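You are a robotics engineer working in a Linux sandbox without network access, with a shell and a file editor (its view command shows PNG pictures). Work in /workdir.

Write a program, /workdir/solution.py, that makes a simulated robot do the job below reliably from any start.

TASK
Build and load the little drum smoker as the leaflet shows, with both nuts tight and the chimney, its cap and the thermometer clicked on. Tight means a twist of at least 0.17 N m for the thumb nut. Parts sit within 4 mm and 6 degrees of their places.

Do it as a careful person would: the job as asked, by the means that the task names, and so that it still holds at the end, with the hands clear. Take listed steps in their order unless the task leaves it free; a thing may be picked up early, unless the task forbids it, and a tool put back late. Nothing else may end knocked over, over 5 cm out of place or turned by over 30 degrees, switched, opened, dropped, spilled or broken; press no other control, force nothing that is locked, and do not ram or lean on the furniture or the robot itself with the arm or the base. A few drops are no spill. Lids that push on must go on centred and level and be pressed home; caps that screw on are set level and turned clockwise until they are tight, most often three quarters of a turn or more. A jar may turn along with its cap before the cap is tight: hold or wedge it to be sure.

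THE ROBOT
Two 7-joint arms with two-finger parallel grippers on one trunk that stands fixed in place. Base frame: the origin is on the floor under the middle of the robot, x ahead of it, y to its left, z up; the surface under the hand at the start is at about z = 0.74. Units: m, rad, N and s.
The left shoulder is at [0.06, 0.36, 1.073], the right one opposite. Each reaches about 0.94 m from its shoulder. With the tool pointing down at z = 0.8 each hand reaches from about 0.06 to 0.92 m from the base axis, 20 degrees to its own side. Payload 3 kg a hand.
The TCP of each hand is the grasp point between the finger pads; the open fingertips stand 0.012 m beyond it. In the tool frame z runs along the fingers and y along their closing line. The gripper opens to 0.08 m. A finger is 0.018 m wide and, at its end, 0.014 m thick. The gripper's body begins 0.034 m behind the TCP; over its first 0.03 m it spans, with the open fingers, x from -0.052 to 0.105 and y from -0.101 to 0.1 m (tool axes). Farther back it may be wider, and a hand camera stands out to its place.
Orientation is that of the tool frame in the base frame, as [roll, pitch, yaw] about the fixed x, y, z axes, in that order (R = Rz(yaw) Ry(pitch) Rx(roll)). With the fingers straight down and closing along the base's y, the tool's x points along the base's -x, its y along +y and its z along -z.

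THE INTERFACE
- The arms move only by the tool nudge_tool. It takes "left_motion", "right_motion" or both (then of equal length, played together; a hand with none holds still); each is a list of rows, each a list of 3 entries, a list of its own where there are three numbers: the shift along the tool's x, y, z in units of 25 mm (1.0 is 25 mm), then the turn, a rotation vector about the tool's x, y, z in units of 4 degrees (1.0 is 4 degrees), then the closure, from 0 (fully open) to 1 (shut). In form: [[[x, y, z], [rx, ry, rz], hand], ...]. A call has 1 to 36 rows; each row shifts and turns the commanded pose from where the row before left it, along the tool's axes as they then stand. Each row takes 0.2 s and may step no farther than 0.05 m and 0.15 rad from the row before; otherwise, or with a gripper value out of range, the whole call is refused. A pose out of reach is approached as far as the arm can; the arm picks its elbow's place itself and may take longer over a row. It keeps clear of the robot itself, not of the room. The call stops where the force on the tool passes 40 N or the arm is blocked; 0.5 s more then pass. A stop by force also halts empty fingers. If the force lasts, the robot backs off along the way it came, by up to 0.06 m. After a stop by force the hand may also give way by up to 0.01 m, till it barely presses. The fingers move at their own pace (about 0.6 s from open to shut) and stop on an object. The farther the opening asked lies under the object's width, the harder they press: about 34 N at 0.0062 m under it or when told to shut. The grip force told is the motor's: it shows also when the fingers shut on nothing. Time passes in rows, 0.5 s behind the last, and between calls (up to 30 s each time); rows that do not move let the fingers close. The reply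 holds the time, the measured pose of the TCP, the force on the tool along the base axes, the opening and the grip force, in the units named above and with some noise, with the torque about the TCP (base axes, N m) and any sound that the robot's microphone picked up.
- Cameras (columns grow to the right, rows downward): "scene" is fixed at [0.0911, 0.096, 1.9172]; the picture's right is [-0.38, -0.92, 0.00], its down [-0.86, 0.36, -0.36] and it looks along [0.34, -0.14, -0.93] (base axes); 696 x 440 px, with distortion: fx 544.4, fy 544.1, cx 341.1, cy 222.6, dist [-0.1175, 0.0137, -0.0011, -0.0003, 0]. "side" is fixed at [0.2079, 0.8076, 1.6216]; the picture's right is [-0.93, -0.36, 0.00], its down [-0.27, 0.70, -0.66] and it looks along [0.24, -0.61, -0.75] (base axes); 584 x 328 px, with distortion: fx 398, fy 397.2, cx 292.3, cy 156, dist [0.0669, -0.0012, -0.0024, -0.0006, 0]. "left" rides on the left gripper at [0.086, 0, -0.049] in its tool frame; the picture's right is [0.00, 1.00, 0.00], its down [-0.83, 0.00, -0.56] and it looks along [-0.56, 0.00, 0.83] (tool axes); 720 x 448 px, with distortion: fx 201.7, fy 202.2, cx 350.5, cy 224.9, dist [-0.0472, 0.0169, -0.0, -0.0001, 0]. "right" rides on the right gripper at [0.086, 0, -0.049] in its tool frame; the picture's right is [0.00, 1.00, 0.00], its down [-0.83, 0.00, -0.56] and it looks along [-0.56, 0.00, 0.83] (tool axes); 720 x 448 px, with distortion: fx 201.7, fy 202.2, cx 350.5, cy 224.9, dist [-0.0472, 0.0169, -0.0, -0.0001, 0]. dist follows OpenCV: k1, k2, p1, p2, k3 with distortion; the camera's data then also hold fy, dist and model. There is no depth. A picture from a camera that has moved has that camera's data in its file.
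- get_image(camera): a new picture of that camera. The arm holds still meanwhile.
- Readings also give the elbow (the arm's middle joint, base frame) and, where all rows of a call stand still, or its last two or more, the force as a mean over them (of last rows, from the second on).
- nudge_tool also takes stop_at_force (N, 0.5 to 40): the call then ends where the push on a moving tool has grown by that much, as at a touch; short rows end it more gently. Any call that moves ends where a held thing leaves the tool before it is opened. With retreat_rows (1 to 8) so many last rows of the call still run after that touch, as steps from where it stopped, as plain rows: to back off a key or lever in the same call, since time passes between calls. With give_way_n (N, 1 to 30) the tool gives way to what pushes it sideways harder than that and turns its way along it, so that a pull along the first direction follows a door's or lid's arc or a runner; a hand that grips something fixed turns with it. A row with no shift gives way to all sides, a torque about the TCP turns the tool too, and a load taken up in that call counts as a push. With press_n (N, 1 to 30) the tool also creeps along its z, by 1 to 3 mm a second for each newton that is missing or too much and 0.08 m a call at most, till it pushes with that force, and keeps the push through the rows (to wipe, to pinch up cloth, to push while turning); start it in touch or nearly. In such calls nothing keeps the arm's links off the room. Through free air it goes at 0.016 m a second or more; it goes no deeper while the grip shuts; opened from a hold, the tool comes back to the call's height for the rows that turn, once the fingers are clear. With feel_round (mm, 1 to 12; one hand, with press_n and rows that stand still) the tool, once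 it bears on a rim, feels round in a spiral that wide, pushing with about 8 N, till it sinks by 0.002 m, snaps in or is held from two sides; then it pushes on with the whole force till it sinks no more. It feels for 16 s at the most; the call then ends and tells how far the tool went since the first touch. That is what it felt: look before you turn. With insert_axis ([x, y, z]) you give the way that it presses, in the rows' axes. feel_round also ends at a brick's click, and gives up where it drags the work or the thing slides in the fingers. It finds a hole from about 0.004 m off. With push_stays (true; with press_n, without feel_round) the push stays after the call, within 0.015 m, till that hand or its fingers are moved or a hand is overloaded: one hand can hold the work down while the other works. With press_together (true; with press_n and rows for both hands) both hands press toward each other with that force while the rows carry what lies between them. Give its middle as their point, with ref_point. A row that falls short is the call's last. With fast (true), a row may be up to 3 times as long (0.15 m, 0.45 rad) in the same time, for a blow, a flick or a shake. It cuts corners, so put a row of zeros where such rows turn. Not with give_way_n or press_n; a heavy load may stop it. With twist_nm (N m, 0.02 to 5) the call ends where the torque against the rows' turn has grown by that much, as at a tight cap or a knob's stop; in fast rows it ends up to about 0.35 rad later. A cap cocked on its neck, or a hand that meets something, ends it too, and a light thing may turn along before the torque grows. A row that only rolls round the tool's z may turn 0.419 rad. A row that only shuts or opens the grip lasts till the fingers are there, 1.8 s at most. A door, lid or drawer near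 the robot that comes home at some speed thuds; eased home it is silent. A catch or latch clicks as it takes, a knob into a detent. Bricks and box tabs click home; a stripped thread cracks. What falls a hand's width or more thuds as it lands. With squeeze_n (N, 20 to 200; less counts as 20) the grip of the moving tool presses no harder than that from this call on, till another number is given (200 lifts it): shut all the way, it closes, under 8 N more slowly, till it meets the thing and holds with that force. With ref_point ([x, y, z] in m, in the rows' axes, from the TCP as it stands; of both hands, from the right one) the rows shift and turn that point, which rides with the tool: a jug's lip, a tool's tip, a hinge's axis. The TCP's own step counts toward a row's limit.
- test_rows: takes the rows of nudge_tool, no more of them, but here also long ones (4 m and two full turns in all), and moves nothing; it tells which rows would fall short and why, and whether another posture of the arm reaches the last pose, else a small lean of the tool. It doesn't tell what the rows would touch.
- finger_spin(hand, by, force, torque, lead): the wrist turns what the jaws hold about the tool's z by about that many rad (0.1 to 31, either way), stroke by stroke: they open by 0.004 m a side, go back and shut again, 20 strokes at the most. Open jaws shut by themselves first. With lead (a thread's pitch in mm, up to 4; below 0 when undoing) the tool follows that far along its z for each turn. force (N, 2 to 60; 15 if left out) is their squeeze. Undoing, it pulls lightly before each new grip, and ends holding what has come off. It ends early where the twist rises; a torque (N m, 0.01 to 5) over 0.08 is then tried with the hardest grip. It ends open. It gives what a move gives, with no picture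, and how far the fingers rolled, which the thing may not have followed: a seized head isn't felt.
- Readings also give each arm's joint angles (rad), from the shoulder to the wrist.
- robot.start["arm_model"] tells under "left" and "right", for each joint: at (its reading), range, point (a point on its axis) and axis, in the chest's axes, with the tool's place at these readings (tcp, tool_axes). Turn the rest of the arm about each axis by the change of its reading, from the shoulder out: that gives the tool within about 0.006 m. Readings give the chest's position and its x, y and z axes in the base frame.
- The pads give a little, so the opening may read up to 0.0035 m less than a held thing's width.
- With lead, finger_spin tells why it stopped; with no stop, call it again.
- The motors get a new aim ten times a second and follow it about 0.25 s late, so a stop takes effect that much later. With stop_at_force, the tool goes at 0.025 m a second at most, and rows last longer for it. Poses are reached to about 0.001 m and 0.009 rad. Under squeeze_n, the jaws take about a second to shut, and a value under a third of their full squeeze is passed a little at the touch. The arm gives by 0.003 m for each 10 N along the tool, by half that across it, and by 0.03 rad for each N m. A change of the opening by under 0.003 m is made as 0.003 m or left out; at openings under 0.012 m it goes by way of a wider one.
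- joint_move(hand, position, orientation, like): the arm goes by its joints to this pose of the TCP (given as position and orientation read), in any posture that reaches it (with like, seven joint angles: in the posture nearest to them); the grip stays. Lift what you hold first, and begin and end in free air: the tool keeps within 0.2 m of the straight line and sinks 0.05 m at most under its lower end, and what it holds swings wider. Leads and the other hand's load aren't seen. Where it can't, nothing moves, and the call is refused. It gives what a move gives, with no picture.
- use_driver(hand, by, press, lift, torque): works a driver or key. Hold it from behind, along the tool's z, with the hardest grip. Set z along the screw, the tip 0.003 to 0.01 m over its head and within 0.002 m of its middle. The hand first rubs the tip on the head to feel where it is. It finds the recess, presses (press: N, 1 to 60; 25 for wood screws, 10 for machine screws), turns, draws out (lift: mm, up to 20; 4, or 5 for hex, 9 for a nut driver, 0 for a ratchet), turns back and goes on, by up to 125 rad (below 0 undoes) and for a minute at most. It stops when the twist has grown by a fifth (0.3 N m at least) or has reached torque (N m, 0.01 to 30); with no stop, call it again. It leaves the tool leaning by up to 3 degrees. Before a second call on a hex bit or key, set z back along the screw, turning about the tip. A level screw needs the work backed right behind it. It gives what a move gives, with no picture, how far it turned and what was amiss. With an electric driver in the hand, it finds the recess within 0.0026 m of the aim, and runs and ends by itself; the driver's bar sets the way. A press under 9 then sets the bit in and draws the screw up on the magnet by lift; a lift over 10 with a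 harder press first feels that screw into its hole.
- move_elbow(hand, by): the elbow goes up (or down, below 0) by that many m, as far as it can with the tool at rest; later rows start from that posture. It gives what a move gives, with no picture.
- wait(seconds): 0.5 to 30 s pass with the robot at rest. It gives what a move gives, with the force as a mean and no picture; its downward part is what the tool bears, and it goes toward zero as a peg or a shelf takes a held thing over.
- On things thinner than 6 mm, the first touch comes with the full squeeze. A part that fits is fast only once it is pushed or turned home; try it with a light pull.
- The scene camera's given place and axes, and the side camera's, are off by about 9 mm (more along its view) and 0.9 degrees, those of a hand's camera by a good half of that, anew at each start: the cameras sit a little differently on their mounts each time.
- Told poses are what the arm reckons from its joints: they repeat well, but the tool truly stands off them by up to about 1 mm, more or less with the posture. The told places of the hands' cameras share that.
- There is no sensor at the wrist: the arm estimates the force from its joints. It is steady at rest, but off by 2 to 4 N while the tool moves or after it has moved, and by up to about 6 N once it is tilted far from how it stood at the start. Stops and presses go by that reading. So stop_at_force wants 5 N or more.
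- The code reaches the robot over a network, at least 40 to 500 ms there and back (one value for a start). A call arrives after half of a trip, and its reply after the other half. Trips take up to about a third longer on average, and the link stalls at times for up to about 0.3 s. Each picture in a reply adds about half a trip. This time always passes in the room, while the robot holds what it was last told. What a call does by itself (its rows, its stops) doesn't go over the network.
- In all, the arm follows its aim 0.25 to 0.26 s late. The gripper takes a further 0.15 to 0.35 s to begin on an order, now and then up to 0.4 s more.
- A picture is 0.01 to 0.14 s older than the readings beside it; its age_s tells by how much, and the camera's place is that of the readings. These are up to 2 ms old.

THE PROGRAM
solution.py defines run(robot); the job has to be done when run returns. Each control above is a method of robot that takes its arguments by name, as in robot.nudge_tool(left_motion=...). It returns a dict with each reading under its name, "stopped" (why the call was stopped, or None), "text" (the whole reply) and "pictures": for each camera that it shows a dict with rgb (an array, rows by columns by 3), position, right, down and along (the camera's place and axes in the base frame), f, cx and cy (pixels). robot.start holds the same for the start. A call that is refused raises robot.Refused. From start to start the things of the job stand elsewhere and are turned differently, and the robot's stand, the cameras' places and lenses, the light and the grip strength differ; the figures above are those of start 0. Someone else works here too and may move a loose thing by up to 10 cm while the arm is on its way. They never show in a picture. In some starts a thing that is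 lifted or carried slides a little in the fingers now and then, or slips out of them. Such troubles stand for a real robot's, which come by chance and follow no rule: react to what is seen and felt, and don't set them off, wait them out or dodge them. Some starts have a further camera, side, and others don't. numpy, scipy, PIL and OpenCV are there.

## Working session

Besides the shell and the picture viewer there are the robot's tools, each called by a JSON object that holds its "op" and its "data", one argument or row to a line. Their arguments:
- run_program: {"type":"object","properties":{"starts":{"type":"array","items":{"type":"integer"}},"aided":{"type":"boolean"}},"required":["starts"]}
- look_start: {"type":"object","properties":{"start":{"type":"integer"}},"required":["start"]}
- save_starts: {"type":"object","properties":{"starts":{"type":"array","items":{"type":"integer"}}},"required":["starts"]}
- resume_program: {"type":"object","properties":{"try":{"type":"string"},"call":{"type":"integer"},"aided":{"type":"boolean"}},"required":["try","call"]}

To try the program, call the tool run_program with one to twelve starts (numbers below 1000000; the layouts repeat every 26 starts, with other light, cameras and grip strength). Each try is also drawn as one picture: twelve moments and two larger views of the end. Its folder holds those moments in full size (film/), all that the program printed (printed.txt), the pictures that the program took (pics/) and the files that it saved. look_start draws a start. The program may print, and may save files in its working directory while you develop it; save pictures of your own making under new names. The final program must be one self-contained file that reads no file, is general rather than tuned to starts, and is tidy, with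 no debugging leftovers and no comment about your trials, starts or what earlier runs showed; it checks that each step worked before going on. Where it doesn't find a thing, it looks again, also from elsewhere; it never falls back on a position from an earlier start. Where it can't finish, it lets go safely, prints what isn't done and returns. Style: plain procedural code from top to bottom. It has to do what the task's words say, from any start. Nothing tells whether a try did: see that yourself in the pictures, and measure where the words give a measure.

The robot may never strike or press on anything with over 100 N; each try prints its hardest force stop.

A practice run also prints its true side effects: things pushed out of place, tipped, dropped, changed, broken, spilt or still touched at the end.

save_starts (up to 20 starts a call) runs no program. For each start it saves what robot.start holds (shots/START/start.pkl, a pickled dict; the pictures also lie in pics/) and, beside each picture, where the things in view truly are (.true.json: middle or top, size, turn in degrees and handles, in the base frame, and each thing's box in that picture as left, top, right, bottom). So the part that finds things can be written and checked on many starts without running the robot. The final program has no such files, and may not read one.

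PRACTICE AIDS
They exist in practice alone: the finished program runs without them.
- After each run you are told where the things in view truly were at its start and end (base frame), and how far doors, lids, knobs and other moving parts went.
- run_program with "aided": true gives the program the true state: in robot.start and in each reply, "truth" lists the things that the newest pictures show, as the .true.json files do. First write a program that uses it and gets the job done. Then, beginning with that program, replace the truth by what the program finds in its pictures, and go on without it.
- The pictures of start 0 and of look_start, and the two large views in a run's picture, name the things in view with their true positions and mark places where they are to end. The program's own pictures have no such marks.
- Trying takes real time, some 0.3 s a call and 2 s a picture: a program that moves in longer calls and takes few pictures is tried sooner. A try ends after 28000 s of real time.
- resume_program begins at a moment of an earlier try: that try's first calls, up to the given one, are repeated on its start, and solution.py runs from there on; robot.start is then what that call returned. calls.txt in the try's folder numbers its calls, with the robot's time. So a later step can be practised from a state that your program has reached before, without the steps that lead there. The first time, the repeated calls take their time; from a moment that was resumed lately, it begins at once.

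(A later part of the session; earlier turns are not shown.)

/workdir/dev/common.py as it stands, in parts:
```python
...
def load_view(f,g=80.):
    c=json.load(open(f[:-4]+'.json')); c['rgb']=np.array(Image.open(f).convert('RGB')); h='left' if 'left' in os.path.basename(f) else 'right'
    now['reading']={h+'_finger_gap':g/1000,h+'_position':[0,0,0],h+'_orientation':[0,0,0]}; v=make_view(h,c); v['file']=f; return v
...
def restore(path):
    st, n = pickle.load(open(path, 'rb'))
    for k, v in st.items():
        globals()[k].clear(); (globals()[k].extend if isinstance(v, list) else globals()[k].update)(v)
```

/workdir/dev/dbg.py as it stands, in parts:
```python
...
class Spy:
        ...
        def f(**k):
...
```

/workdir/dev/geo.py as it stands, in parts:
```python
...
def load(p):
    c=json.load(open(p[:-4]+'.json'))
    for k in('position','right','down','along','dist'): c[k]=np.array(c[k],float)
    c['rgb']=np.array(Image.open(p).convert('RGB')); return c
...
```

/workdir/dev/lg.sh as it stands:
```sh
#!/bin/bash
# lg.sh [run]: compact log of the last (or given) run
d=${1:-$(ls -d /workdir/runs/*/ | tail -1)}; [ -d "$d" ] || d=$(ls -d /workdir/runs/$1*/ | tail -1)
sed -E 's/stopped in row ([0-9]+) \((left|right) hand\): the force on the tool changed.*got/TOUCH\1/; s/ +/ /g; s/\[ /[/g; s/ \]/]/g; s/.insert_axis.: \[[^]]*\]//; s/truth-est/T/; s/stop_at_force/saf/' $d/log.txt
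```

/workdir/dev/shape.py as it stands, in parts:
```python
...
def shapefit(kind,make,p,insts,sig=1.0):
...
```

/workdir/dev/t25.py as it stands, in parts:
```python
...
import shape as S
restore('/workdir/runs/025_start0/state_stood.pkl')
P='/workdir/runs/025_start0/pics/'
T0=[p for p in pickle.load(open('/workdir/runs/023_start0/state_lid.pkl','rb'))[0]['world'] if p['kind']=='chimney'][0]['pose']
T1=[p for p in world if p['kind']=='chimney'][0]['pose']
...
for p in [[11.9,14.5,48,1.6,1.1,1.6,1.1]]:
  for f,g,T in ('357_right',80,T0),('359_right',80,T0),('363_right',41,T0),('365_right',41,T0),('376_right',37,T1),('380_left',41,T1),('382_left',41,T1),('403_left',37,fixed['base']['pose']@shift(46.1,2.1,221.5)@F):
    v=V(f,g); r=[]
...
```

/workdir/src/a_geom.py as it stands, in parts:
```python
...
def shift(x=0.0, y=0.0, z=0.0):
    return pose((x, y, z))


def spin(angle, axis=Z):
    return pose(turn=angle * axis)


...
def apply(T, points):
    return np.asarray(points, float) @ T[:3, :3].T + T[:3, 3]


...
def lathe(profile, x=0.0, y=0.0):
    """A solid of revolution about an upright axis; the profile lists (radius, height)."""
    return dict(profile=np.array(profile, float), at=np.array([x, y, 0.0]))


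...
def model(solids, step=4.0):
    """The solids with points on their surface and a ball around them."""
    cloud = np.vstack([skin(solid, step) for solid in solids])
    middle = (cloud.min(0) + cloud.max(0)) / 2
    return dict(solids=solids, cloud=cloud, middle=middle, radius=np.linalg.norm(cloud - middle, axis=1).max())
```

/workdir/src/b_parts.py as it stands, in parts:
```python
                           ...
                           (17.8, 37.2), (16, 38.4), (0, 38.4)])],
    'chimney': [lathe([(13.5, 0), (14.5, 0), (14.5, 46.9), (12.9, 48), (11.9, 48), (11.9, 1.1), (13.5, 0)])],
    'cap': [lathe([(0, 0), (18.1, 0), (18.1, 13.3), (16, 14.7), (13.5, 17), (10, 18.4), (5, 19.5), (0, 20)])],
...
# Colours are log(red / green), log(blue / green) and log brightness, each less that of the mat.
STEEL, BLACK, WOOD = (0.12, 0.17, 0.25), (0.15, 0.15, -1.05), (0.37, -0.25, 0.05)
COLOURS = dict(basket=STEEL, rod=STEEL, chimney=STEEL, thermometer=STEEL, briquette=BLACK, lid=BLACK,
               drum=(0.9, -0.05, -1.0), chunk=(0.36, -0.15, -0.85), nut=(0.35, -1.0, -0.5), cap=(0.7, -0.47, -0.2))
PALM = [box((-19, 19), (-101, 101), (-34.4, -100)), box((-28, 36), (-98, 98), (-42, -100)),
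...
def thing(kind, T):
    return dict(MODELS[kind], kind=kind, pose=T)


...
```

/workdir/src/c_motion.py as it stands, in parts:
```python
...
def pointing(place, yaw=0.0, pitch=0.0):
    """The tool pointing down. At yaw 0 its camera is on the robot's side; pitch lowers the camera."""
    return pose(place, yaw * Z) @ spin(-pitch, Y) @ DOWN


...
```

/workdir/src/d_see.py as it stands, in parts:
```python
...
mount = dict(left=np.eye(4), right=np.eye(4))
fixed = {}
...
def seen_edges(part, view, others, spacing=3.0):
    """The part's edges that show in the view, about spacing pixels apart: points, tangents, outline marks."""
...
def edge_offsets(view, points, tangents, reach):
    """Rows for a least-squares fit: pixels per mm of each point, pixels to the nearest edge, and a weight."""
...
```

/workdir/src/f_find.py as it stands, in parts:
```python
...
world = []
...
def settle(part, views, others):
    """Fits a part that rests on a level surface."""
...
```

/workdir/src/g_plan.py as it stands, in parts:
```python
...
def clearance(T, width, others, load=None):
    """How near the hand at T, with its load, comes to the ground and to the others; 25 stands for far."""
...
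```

View /workdir/v/a.png

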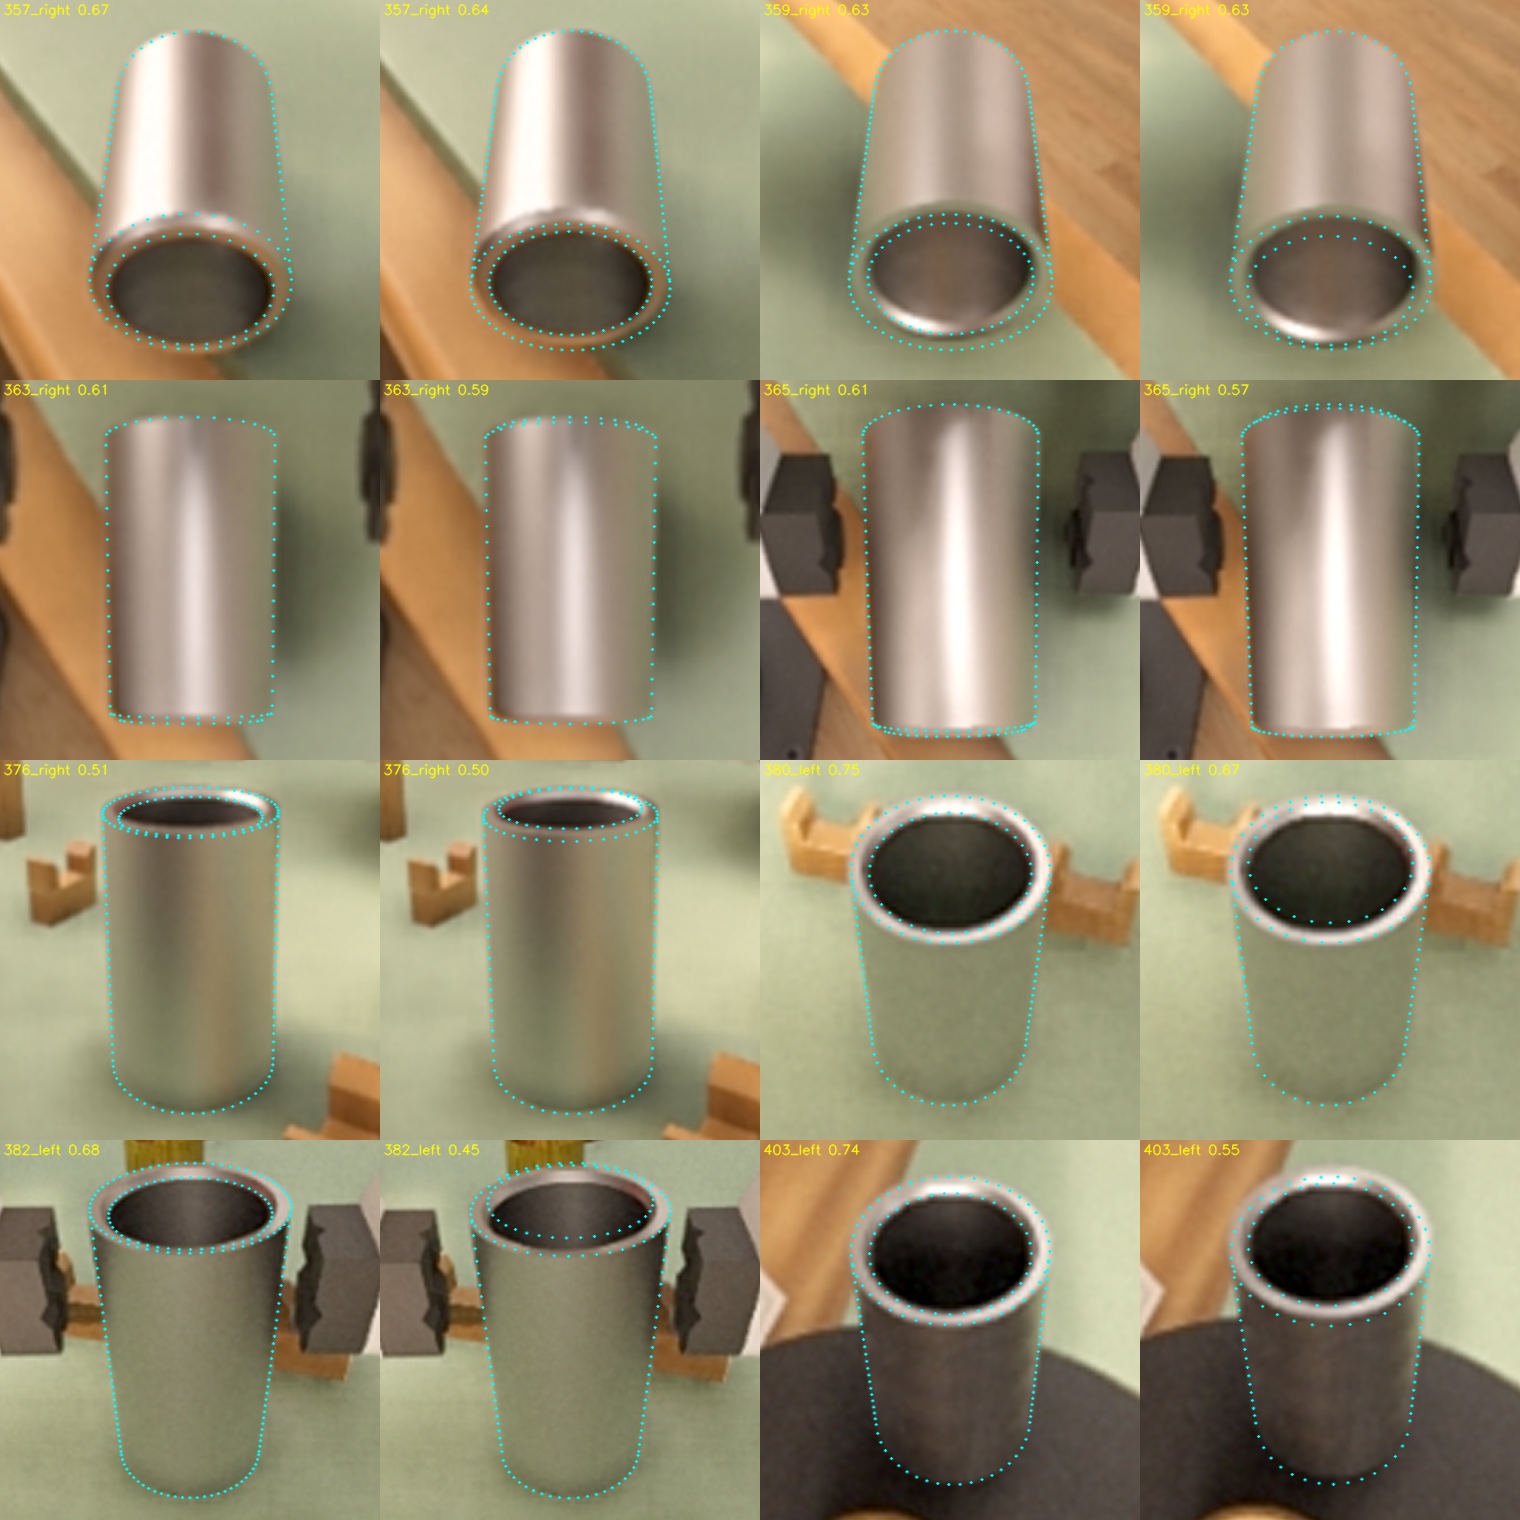

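```bash
cd /workdir && cat > dev/t26.py <<'E'
from common import *
import shape as S
import itertools
restore('/workdir/runs/025_start0/state_stood.pkl')
P='/workdir/runs/025_start0/pics/'
T0=[p for p in pickle.load(open('/workdir/runs/023_start0/state_lid.pkl','rb'))[0]['world'] if p['kind']=='chimney'][0]['pose']
T1=[p for p in world if p['kind']=='chimney'][0]['pose']
F=shift(z=48)@spin(180,X)
T0=T0@F; T1=T1@F
V=lambda f,g: load_view(P+f+'.png',g)
def mk(ri,ro,h,a,b,c,d): return [lathe([(ri+a,0),(ro,0),(ro,h-d),(ro-c,h),(ri,h),(ri,b),(ri+a,0)])]
S.mount.update(mount)
vs={f:V(f,g) for f,g in (('357_right',80),('359_right',80),('363_right',41),('365_right',41),('376_right',37),('380_left',41),('382_left',41),('403_left',37))}
T2=fixed['base']['pose']@shift(46.1,2.1,221.5)@F
g=lambda *k:[v for f,v in vs.items() if int(f[:3]) in k]
S.shapefit('chimney',mk,[11.9,14.5,48,1.6,1.1,1.6,1.1],[(T0,g(357,359,363,365),[],(2,2,1,.3,.3,2)),(T1,g(376,380,382),[],(2,2,1,.3,.3,.1)),(T2,g(403),[],(2,2,1,.3,.3,.1))],0.5)
def sharp(part,views):
    tot=n=0
    for v in views:
        p,t,_=seen_edges(part,v,[],2); _,off,w=edge_offsets(v,apply(part['pose'],p),t@part['pose'][:3,:3].T,2)
        tot+=(w*np.exp(-(off/0.8)**2)).sum(); n+=len(p)
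    return tot/n
for p in [11.9,14.5,48,1.6,1.1,1.6,1.1],[11.7,14.5,48,1.8,1.25,1.5,1.0]:
  for ks,T in ((357,),T0),((359,),T0),((357,359),T0),((357,363),T0),((359,363),T0),((357,359,363,365),T0),((376,),T1),((380,),T1),((382,),T1),((376,380,382),T1),((403,),T2):
    qs=[settle(dict(model(mk(*p)),kind='chimney',pose=H),g(*ks),[]) for H in (T,T@F)]
    print(ks,np.round([q['support'] for q in qs],2),np.round([sharp(q,g(*ks)) for q in qs],2))
E
cd dev && python t26.py
```

```text
chimney [11.78 14.65 47.99  1.66  1.15  1.74  1.06] 
 [[-0.4, -0.1, 0.8], [-0.0, 0.0, -0.7], [-0.2, -0.8, 0.1]]
(357,) [0.67 0.64] [0.66 0.67]
(359,) [0.63 0.63] [0.61 0.52]
(357, 359) [0.78 0.69] [0.68 0.55]
(357, 363) [0.71 0.7 ] [0.66 0.63]
(359, 363) [0.71 0.7 ] [0.59 0.67]
(357, 359, 363, 365) [0.77 0.71] [0.66 0.57]
(376,) [0.51 0.5 ] [0.66 0.6 ]
(380,) [0.75 0.67] [0.73 0.62]
(382,) [0.68 0.45] [0.59 0.48]
(376, 380, 382) [0.69 0.59] [0.62 0.52]
(403,) [0.74 0.55] [0.7  0.47]
(357,) [0.66 0.66] [0.72 0.62]
(359,) [0.69 0.63] [0.56 0.56]
(357, 359) [0.78 0.68] [0.68 0.55]
(357, 363) [0.7  0.69] [0.66 0.63]
(359, 363) [0.78 0.7 ] [0.7  0.67]
(357, 359, 363, 365) [0.77 0.7 ] [0.66 0.58]
(376,) [0.54 0.49] [0.67 0.58]
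(380,) [0.76 0.66] [0.73 0.6 ]
(382,) [0.67 0.46] [0.63 0.47]
(376, 380, 382) [0.7  0.59] [0.62 0.51]
(403,) [0.75 0.56] [0.71 0.47]
```

```bash
cd /workdir && cp -r src dev/src_old && python - <<'E'
s=open('src/b_parts.py').read()
a=s.index("    'chimney':"); b=s.index("    'cap':")
s=s[:a]+"    'chimney': [lathe([(13.5, 0), (14.6, 0), (14.6, 46.9), (12.9, 48), (11.8, 48), (11.8, 1.1), (13.5, 0)])],\n"+s[b:]
s=s.replace("drum=(0.9, -0.05, -1.0), chunk=(0.36, -0.15, -0.85), nut=(0.35, -1.0, -0.5), cap=(0.7, -0.47, -0.2))",
"drum=RED, hanger=RED, chunk=(0.36, -0.15, -0.85), nut=(0.35, -1.0, -0.5), cap=(0.7, -0.47, -0.2))")
s=s.replace("STEEL, BLACK, WOOD = (0.12, 0.17, 0.25), (0.15, 0.15, -1.05), (0.37, -0.25, 0.05)","STEEL, BLACK, WOOD, RED = (0.12, 0.17, 0.25), (0.15, 0.15, -1.05), (0.37, -0.25, 0.05), (0.9, -0.05, -1.0)")
open('src/b_parts.py','w').write(s)
E
cat > dev/t27.py <<'E'
from common import *
restore('/workdir/runs/014_start0/state_drum.pkl')
world[:]=[dict(thing(p['kind'],p['pose'])) for p in world]
drum=[p for p in world if p['kind']=='drum'][0]; others=[p for p in world if p['kind'] not in('nut',)]
S=fixed['base']['pose']
for side in 0,180:
    A=S@spin(side)@shift(-116,0,74)
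    for x,z,p in (-6,25.5,14.5),(-6,21,12.5),(-5,24,15),(-4,24,17),(-3,22,18),(-2,21,20),(0,20,23),(-5,22,14):
        print(side,(x,z,p),[round(clearance(A@spin(y)@pointing((x,0,z),0,p),33,others),1) for y in range(-50,51,10)])
E
cd dev && python t27.py | sed 's/np.float64//g;s/[()]//g'; cd ..; dev/lg.sh 014 | grep -A8 "at drum" | cut -c1-150; dev/lg.sh 022 | grep ">>" | cut -c1-400;  dev/lg.sh 021 | grep ">>" | cut -c1-400
```

```text
0 -6, 25.5, 14.5 [-8.1, 3.8, 3.1, 4.0, 6.2, 7.8, 6.1, 4.0, 3.2, 2.3, -8.4]
0 -6, 21, 12.5 [-9.8, 2.4, 1.2, 2.3, 4.1, 5.8, 4.1, 1.8, 2.0, 1.6, -10.0]
0 -5, 24, 15 [-9.0, 3.4, 2.2, 2.3, 4.9, 5.7, 4.2, 2.1, 2.1, 0.0, -9.3]
0 -4, 24, 17 [-8.4, 4.1, -1.3, -1.2, 3.3, 4.1, 2.2, -1.3, -1.4, -2.9, -8.7]
0 -3, 22, 18 [-7.8, 3.6, -5.1, -4.6, 3.2, 3.4, 2.2, -4.0, -5.2, -4.6, -8.1]
0 -2, 21, 20 [-7.4, 3.3, -5.9, -4.7, 0.5, 0.4, 0.5, -4.1, -5.2, -6.5, -7.7]
0 0, 20, 23 [-6.8, 1.7, -8.3, -8.5, -4.1, -5.5, -3.4, -8.5, -7.4, -10.4, -7.1]
0 -5, 22, 14 [-9.6, 2.4, 1.8, 2.0, 4.6, 5.2, 3.9, 1.8, 1.8, -0.2, -9.8]
180 -6, 25.5, 14.5 [-8.7, 3.1, 2.5, 3.6, 5.5, 7.2, 5.6, 3.7, 2.5, 3.4, -8.5]
180 -6, 21, 12.5 [-10.5, 1.7, 1.1, 1.6, 3.4, 5.2, 3.5, 1.4, 1.6, 1.8, -10.2]
180 -5, 24, 15 [-9.4, 2.6, 1.7, 2.9, 4.8, 6.5, 4.8, 2.8, 1.9, 2.7, -9.1]
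180 -4, 24, 17 [-9.0, 3.5, 2.9, 3.9, 6.0, 7.7, 6.0, 4.1, 2.9, 3.7, -8.7]
180 -3, 22, 18 [-8.5, 2.8, 2.4, 3.6, 5.7, 7.5, 5.8, 3.7, 2.5, 3.1, -8.2]
180 -2, 21, 20 [-7.8, 3.6, 3.4, 4.4, 6.4, 6.6, 6.3, 4.6, 3.3, 3.9, -7.5]
180 0, 20, 23 [-7.4, 4.2, 4.6, 5.2, 5.4, 5.2, 5.3, 5.1, 4.5, 4.5, -7.2]
180 -5, 22, 14 [-10.3, 1.7, 1.4, 2.4, 4.1, 5.8, 4.2, 2.3, 1.7, 1.9, -10.0]
at drum [-401.2 -111.7 0.6] l0.1 y-3.5 s0.71 T [0.9 -0.4 -0.4] tilt 0 yaw -4.0 [-0.1 0. -0.1 0. 0.1 0.]
163 t358 l nudge 1 [-475. -106.6 108.3] y-4 l0.1 F [-0.2 0.2 0.3] Mz-0.04 gap 2.2/34 
164 t360 l nudge 5 [-475.4 -106.4 168.] y-3 l0.8 F [0.9 -1.7 -6.7] Mz0.06 gap 2.2/33 
165 t365 l nudge 20 [0.5 74.4 213.2] y-90 l1.1 F [0.9 1.3 -5.1] Mz0.07 gap 2.2/34 
166 t366 l nudge 1 [0.2 73.4 206.] y-90 l0.4 F [0.5 0.7 -6.1] Mz0.07 gap 2.2/34 
167 pic left
load [0. 0.3 0.5 -0.2 0.1 0.2] 0.67 in hand [0.8 -73.4 107.4] was drum [-1.3 -1.2 99.7] l0.5 y-90.0 s0.00 T [1.7 0.6 -0.6] tilt 0 yaw -90.0
 now drum [-1.3 -0.9 99.2] l0.4 y-90.2 s0.67 T [1.5 0.7 -0.1] tilt 0 yaw -90.0
host [-0.2 -0.7 -0.1 0. -0. -0.] 0.5783413357564224
>> run 34.1 175:0.18 114:0.01 54:0.14 -6:0.08
>> weak 20.1 -26:0.06 -47:-0.03 -66:0.06 -86:0.11 261:0.07 260:0.19 259:0.11 258:0.13 258:0.13 257:0.23 257:0.08 257:0.20 256:0.14 256:0.15 256:0.09 255:0.18
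>> weak2 19.9 255:0.17 255:0.06 254:0.16 254:0.22 253:0.14 253:0.16
>> full 33.9 250:0.20 249:0.16 249:0.20 248:0.17 248:0.16 247:0.31 247:0.04 246:0.23 246:0.29 245:0.37
>> undo 33.8 246:-0.07 246:-0.08 247:-0.05 247:-0.16 248:0.04 249:-0.09 249:0.01 250:0.01
```

```bash
cd /workdir && for r in 017 018 019 020 021 022; do echo "=== $r"; dev/lg.sh $r | cut -c1-260 | tail -n 42 | grep -v " pic " | tail -n 22; done | head -150
```

```text
=== 017
222 t631 l nudge 36 [-123.5 3.3 100.] y-120 l14.7 F [-3.5 2.5 3.] Mz0.27 gap 23.8/33 
 M [-0.14, -0.06, 0.27] lag 0.04
[(array([618., 174., 837.]), 151.0)] [(array([614., 58., 882.]), -91.0)]
224 t642 l nudge 36 [-122.5 3. 99.3] y-120 l14.3 F [-2.2 1.9 1.6] Mz0.20 gap 23.8/33 
 M [-0.11, 0.09, 0.2] lag -0.03
[(array([618., 174., 837.]), 150.0)] [(array([614., 58., 882.]), -91.0)]
226 t652 l nudge 36 [-122.5 2.9 99.8] y-120 l14.7 F [-2.8 1.5 2.6] Mz0.22 gap 23.8/34 
 M [-0.02, 0.04, 0.22] lag 0.17
[(array([618., 174., 837.]), 149.0)] [(array([614., 58., 882.]), -91.0)]
228 t663 l nudge 36 [-123.7 3.1 100.7] y-120 l14.4 F [-3.9 2.8 3.4] Mz0.27 gap 23.8/32 
 M [-0.16, 0.03, 0.27] lag -0.53
[(array([617., 174., 837.]), 149.0)] [(array([613., 58., 882.]), -91.0)]
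230 t674 l nudge 36 [-122.1 2.5 98.8] y-120 l14.5 F [-3.5 2.6 2.2] Mz0.18 gap 23.8/33 
 M [-0.1, 0.17, 0.18] lag 0.18
[(array([617., 174., 837.]), 148.0)] [(array([613., 58., 882.]), -91.0)]
232 t685 l nudge 36 [-123.3 3.4 99.9] y-120 l14.5 F [-1.3 2.6 -0.4] Mz0.12 gap 23.8/34 
 M [-0.12, 0.17, 0.12] lag 0.26
[(array([617., 174., 837.]), 147.0)] [(array([613., 58., 882.]), -92.0)]
234 t696 l nudge 36 [-122.1 2.3 100.1] y-120 l14.4 F [-1.6 1.7 1.4] Mz0.25 gap 23.8/34 
 M [-0.13, 0.22, 0.25] lag -0.17
[(array([617., 174., 837.]), 147.0)] [(array([613., 58., 882.]), -92.0)]
## saved stopped at call 235
=== 018
300 t850 r wait 0 {'seconds': 3} [504.4 -213.4 350.] y0 l0.3 F [-1.2 0.3 -0.1] Mz-0.04 gap 40.4/0 
>> clock: 849.8
left_position: [0.6198, 0.1801, 0.8478]
left_orientation: [3.136, 0.227, 1.138]
left_wrist_force: [-1.9, 1.0, 1.1]
left_mean force: [-0.88, 0.43, 0.32]
left_torque: [0.03, 0.2, 0.09]
left_finger_gap: 0.024
left_finger_force: 34.6
left_joint angles: [-0.274, 0.541, 0.552, 2.053, -0.082, 0.663, -1.717]
left_elbow: [0.2858, 0.3789, 1.308]
right_position: [0.4046, -0.4496, 1.1014]
right_orientation: [-3.138, -0.003, -3.14]
right_wrist_force: [-1.2, 0.3, -0.1]
right_mean force: [-1.15, 0.27, -0.03]
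right_torque: [0.1, -0.18, -0.04]
right_finger_gap: 0.0404
right_finger_force: 0.1
right_joint angles: [-0.494, -0.641, 0.211, 2.581, 0.131, 1.194, -0.374]
right_elbow: [-0.0411, -0.2858, 1.3749]
chest position: [-0.0, -0.0, 1.0731]
chest axes: [[1.0, 0.0, 0.0], [0.0, 1.0, 0.0], [0.0, 0.0, 1.0]]
=== 019
302 t960 l nudge 1 [-121.5 2.8 99.7] y-100 l15.1 F [1.9 0.4 0.3] Mz0.05 gap 31.8/0 
303 t961 l nudge 2 [-125. 2.2 99.7] y-110 l14.7 F [1.8 0.5 -1.5] Mz0.05 gap 31.8/0 
304 t966 l nudge 16 [-125. 2.6 99.8] y-110 l14.4 F [-1.6 2.8 1.8] Mz0.15 gap 24.1/19 
305 t971 l nudge 16 [-124.4 2.4 100.3] y-110 l14.4 F [-2.6 2.3 0.9] Mz0.15 gap 24.1/20 
306 t976 l nudge 16 [-125.6 3.6 99.5] y-110 l14.5 F [3.1 1.6 0.9] Mz0.23 gap 24.1/19 
307 t981 l nudge 16 [-125.2 2.6 99.9] y-110 l14.5 F [2.3 0.9 3.3] Mz0.23 gap 24.1/20 
308 t986 l nudge 16 [-124.9 2.3 99.7] y-110 l14.4 F [-0.7 2.5 2.] Mz0.09 gap 24.1/20 
309 t991 l nudge 16 [-125.1 2.8 99.6] y-110 l14.8 F [-3. -1. 1.] Mz0.15 gap 24.1/20 
310 t996 l nudge 16 [-125.1 2.8 99.6] y-110 l14.1 F [-3.5 0.7 0.] Mz0.19 gap 24.1/20 
311 t1002 l nudge 16 [-125. 3. 99.7] y-110 l14.7 F [1.3 0.7 0.8] Mz0.24 gap 24.1/20 
>> weak [0.16, 0.17, 0.21, 0.22, 0.1, 0.17, 0.21, 0.23] mean 0.184 sd 0.041 19.5 [(array([618., 176., 837.]), 137.0)] [(array([611., 60., 882.]), -93.0)]
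313 t1004 l nudge 1 [-124.9 2.8 99.8] y-110 l14.6 F [0.7 0.5 0.4] Mz0.13 gap 31.9/0 
314 t1005 l nudge 1 [-124.9 2.8 99.8] y-110 l14.6 F [1. 0.7 0.1] Mz0.09 gap 31.9/0 
315 t1009 l nudge 16 [-124.5 3.2 99.7] y-110 l14.1 F [1.9 0.7 0.1] Mz0.06 gap 31.9/0 
316 t1013 l nudge 16 [-125.3 3.3 99.6] y-110 l14.8 F [1.6 1.2 1.] Mz0.13 gap 31.9/0 
317 t1017 l nudge 16 [-125.7 2.6 99.9] y-110 l14.3 F [0.5 2.3 2.] Mz0.08 gap 31.9/0 
318 t1021 l nudge 16 [-124.5 2.8 100.5] y-110 l14.7 F [2.3 0.7 -0.3] Mz-0.05 gap 31.9/0 
319 t1026 l nudge 16 [-125.2 2.9 98.8] y-110 l14.7 F [0.1 2.8 1.3] Mz0.16 gap 31.9/0 
320 t1030 l nudge 16 [-125. 2. 99.9] y-110 l14.3 F [0.7 0.8 1.5] Mz0.09 gap 31.9/0 
321 t1034 l nudge 16 [-125.3 2.9 99.3] y-110 l14.3 F [0.7 1.3 0.6] Mz0.15 gap 31.9/0 
322 t1038 l nudge 16 [-124.5 3.1 99.9] y-110 l14.7 F [1.9 0.6 -0.8] Mz0.05 gap 31.9/0 
>> open [0.05, 0.12, 0.08, -0.06, 0.16, 0.09, 0.15, 0.04] mean 0.079 sd 0.067 0.1 [(array([618., 176., 837.]), 137.0)] [(array([611., 60., 882.]), -93.0)]
=== 020
349 t1127 l nudge 14 [-125. 1.9 95.3] y-100 l12.2 F [-2.1 2.8 0.9] Mz0.19 gap 23.7/34 
350 t1131 l nudge 14 [-125. 1.9 95.3] y-100 l12.8 F [-2.4 3.7 3.4] Mz0.28 gap 23.7/34 
351 t1136 l nudge 14 [-124.6 2.3 94.3] y-100 l12.5 F [1.2 -1. 0.1] Mz0.39 gap 23.8/34 
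352 t1141 l nudge 14 [-125.7 1.9 95.7] y-100 l12.2 F [-2.7 1.3 3.8] Mz0.25 gap 23.7/34 
353 t1146 l nudge 14 [-125.1 1.8 95.4] y-100 l12.6 F [-1.3 3.1 1.3] Mz0.19 gap 23.7/34 
354 t1150 l nudge 14 [-123.9 2.1 94.4] y-100 l12.5 F [0.5 -0.3 0.] Mz0.23 gap 23.8/34 
>> deep [0.34, 0.31, 0.37, 0.32, 0.35, 0.3, 0.21, 0.3, 0.38, 0.27, 0.2, 0.23] mean 0.298 sd 0.059 [-0.7 1.8 1.6] 23.8 [(array([619., 177., 837.]), 134.0)] [(array([610., 62., 882.]), -94.0)]
356 t1153 l nudge 1 [-125.4 2.5 94.6] y-100 l12.5 F [0.8 2. 0.] Mz0.02 gap 31.9/0 
357 t1154 l nudge 1 [-124.4 2. 95.4] y-100 l12.5 F [1.1 2.2 -0.4] Mz0.06 gap 31.9/0 
358 t1158 l nudge 14 [-124.9 2. 95.3] y-100 l12.5 F [2.4 1.5 2.] Mz0.07 gap 31.9/0 
359 t1162 l nudge 14 [-125.4 1.6 95.] y-100 l12.5 F [0.1 1.6 0.3] Mz0.18 gap 31.9/0 
360 t1165 l nudge 14 [-125. 2.5 95.9] y-100 l12.4 F [2.5 1.8 0.3] Mz0.12 gap 31.9/0 
361 t1169 l nudge 14 [-125. 1.8 94.7] y-100 l12.5 F [1.5 -0.2 0.1] Mz0.10 gap 31.9/0 
362 t1173 l nudge 14 [-125.4 2. 95.7] y-100 l12.4 F [0.8 1.9 0.3] Mz0.09 gap 31.9/0 
363 t1176 l nudge 14 [-125. 2.3 95.4] y-100 l12.9 F [1.3 1.9 -0.3] Mz0.08 gap 31.9/0 
364 t1180 l nudge 14 [-124.6 1.8 95.] y-100 l12.5 F [2. 1.9 -0.4] Mz0.13 gap 31.9/0 
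365 t1184 l nudge 14 [-125.5 1.9 95.4] y-100 l12.5 F [2.3 2. -0.5] Mz0.05 gap 31.9/0 
366 t1188 l nudge 14 [-124.6 1.8 95.] y-100 l12.4 F [1. 0.8 0.5] Mz0.08 gap 31.9/0 
367 t1192 l nudge 14 [-125.1 2.1 95.4] y-100 l12.4 F [1.2 2.4 -0.3] Mz0.05 gap 31.9/0 
368 t1195 l nudge 14 [-124.9 2.2 94.8] y-100 l12.5 F [-0.1 0.4 0.5] Mz0.21 gap 31.9/0 
369 t1199 l nudge 14 [-125.3 2.1 95.4] y-100 l12.5 F [1.6 1.5 0.5] Mz0.14 gap 31.9/0 
>> open [0.06, 0.18, 0.11, 0.09, 0.09, 0.07, 0.12, 0.04, 0.08, 0.05, 0.21, 0.13] mean 0.102 sd 0.050 [1.4 1.5 0.2] 31.9 [(array([619., 177., 837.]), 134.0)] [(array([610., 62., 882.]), -94.0)]
=== 021
296 t744 l nudge 18 [-124.7 0.4 96.] y-99 l12.6 F [0.9 1.4 1.4] Mz0.21 gap 23.8/34 
298 t750 l nudge 18 [-124.1 1.3 95.] y-100 l12.8 F [-1.2 0.8 1.3] Mz0.15 gap 24.1/34 
300 t756 l nudge 18 [-124.3 1.4 94.8] y-100 l12.4 F [-3. 1.5 1.9] Mz0.18 gap 24.1/34 
302 t762 l nudge 18 [-125. 1.7 95.7] y-100 l12.7 F [2.2 3.4 1.7] Mz0.18 gap 23.8/34 
304 t768 l nudge 18 [-124.7 1.5 94.9] y-100 l12.1 F [0.7 2.5 1.4] Mz0.16 gap 24.1/34 
306 t774 l nudge 18 [-125.1 1.7 96.2] y-100 l12.8 F [-2.9 2.9 3.9] Mz0.29 gap 24.0/34 
308 t780 l nudge 18 [-124. 1.3 94.6] y-100 l12.6 F [-0.6 0. 3.6] Mz0.04 gap 24.1/34 
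310 t786 l nudge 18 [-124.7 1.5 96.1] y-100 l12.3 F [-2.7 1.5 4.4] Mz0.21 gap 24.0/34 
312 t792 l nudge 18 [-123.8 1.1 93.9] y-100 l12.8 F [-2.1 1.6 1.2] Mz0.28 gap 24.1/34 
314 t798 l nudge 18 [-125.3 1.9 95.6] y-100 l12.3 F [-1.6 1.9 1.2] Mz0.36 gap 24.0/34 
>> full 33.9 250:0.20 249:0.16 249:0.20 248:0.17 248:0.16 247:0.31 247:0.04 246:0.23 246:0.29 245:0.37
316 t801 l nudge 1 [-125.4 2.7 95.8] y-100 l12.3 F [-0.2 1.2 0.7] Mz0.09 gap 31.9/0 
317 t802 l nudge 3 [-124.7 -0.9 94.7] y-80 l12.7 F [1.2 1.8 -0.1] Mz0.08 gap 31.9/0 
318 t807 l nudge 18 [-124.2 0.1 95.8] y-81 l12.5 F [5.7 -0.5 1.4] Mz-0.04 gap 23.7/34 
320 t813 l nudge 18 [-125.4 -1. 95.2] y-80 l12.5 F [1.3 2.7 1.3] Mz-0.07 gap 23.7/34 
322 t819 l nudge 18 [-124.4 -0.3 95.3] y-80 l12.5 F [1. 5. -0.7] Mz-0.04 gap 23.8/34 
324 t825 l nudge 18 [-124.6 -0.6 95.2] y-80 l12.6 F [3.1 3.6 1.] Mz-0.14 gap 23.8/34 
326 t831 l nudge 18 [-124.4 -0.6 95.3] y-80 l12.5 F [2.9 2.4 -0.1] Mz0.06 gap 23.8/34 
328 t837 l nudge 18 [-124.8 -1.1 95.] y-80 l12.4 F [3.6 2. 0.4] Mz-0.06 gap 23.8/34 
330 t843 l nudge 18 [-124.5 -0.5 95.4] y-80 l12.9 F [4.1 1.6 0.1] Mz0.04 gap 23.8/34 
332 t848 l nudge 18 [-124.2 -0.7 95.] y-80 l12.1 F [1.5 3.3 -0.4] Mz0.02 gap 23.8/34 
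>> undo 33.8 246:-0.07 246:-0.08 247:-0.05 247:-0.16 248:0.04 249:-0.09 249:0.01 250:0.01
=== 022
at rod [-64.8 -205.2 15.4] l90.0 y89.9 s0.72 T [0.4 -0.1 0.1] tilt 12 yaw -90.0 [0. 0.7 1.1 0. -0. -0.]
189 t408 l nudge 1 [-64.5 -205.5 17.4] y-90 l0.1 F [3.6 1.5 -0.5] Mz0.07 gap 8.9/34 
190 t410 l nudge 5 [-64.7 -205.7 77.6] y-90 l0.0 F [0.3 0.5 0.2] Mz0.15 gap 8.9/34 
191 t414 l nudge 13 [1.4 14.2 211.6] y-90 l0.1 F [2.4 1.8 0.3] Mz0.00 gap 8.9/34 
load [-1.2 0. 0.1 -0. 0.4 -0.] 0.89 in hand [-0.8 0. 2.2] was rod [0.5 14.1 209.4] l90.1 y148.3 s0.00 T [1.1 0.5 0.1] tilt 12 yaw -89.0
 now rod [1.8 14.2 209.3] l90.5 y105.3 s0.89 T [1.1 1.8 0.2] tilt 12 yaw -89.0
host [0.4 0.2 0.1 -0. -0. 0.1] 0.676798897429255
193 t416 l nudge 2 [0.3 14.6 200.7] y-89 l0.3 F [2.3 0.6 0.2] Mz-0.09 gap 8.9/34 
194 t417 l nudge 1 [1.4 13.8 201.7] y-90 l0.3 F [2.9 0.8 0.2] Mz0.02 gap 8.9/34 
195 t418 l nudge 1 [0.5 14.9 202.5] y-90 l0.3 F [3.2 0.6 -0.7] Mz-0.10 gap 8.9/34 
196 t419 l nudge 1 [0.5 14.6 201.] y-90 l0.3 F [2.6 0.5 0.1] Mz0.04 gap 8.9/34 
197 t422 l nudge 7 {'saf': 6} [1.4 14.5 185.6] y-89 l0.3 F [1.4 1.7 -0.4] Mz0.09 gap 8.9/34 
down False [-9.5 -0.7 10.9 0.1 0.1 0.3]
198 t423 l nudge 4 {'saf': 6} [0.9 23.9 185.1] y-90 l0.3 F [0.8 0.8 -0.9] Mz-0.05 gap 8.9/34 
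down False [-0.1 -0.2 10.4 0.1 0.1 -0.2]
199 t426 l nudge 6 {'saf': 6} [0.9 24.2 175.] y-90 l0.1 F [0.3 0.8 2.] Mz0.04 gap 8.9/34 TOUCH6 
down True [0.2 -0.2 0.3 -0. -0.2 -0.2]
200 t427 l nudge 1 [0.9 24.1 175.] y-90 l0.1 F [0.5 0.5 1.8] Mz0.02 gap 17.8/0 
201 t429 l nudge 4 [0.7 24. 199.5] y-90 l0.1 F [0.2 1.1 -0.1] Mz-0.11 gap 17.8/0 
202 t430 l nudge 2 [0.7 23.9 240.2] y-90 l0.3 F [1.6 0.9 0.6] Mz0.04 gap 17.8/0 
set rod [0.2 23.7 173.1] l90.5 y76.1 s0.72 T [1.2 -0.1 0.3] tilt 15 yaw -90.0 [-0.1 -0. 0.2 0.5 -0.2 -0.3]
plans rod 0
```

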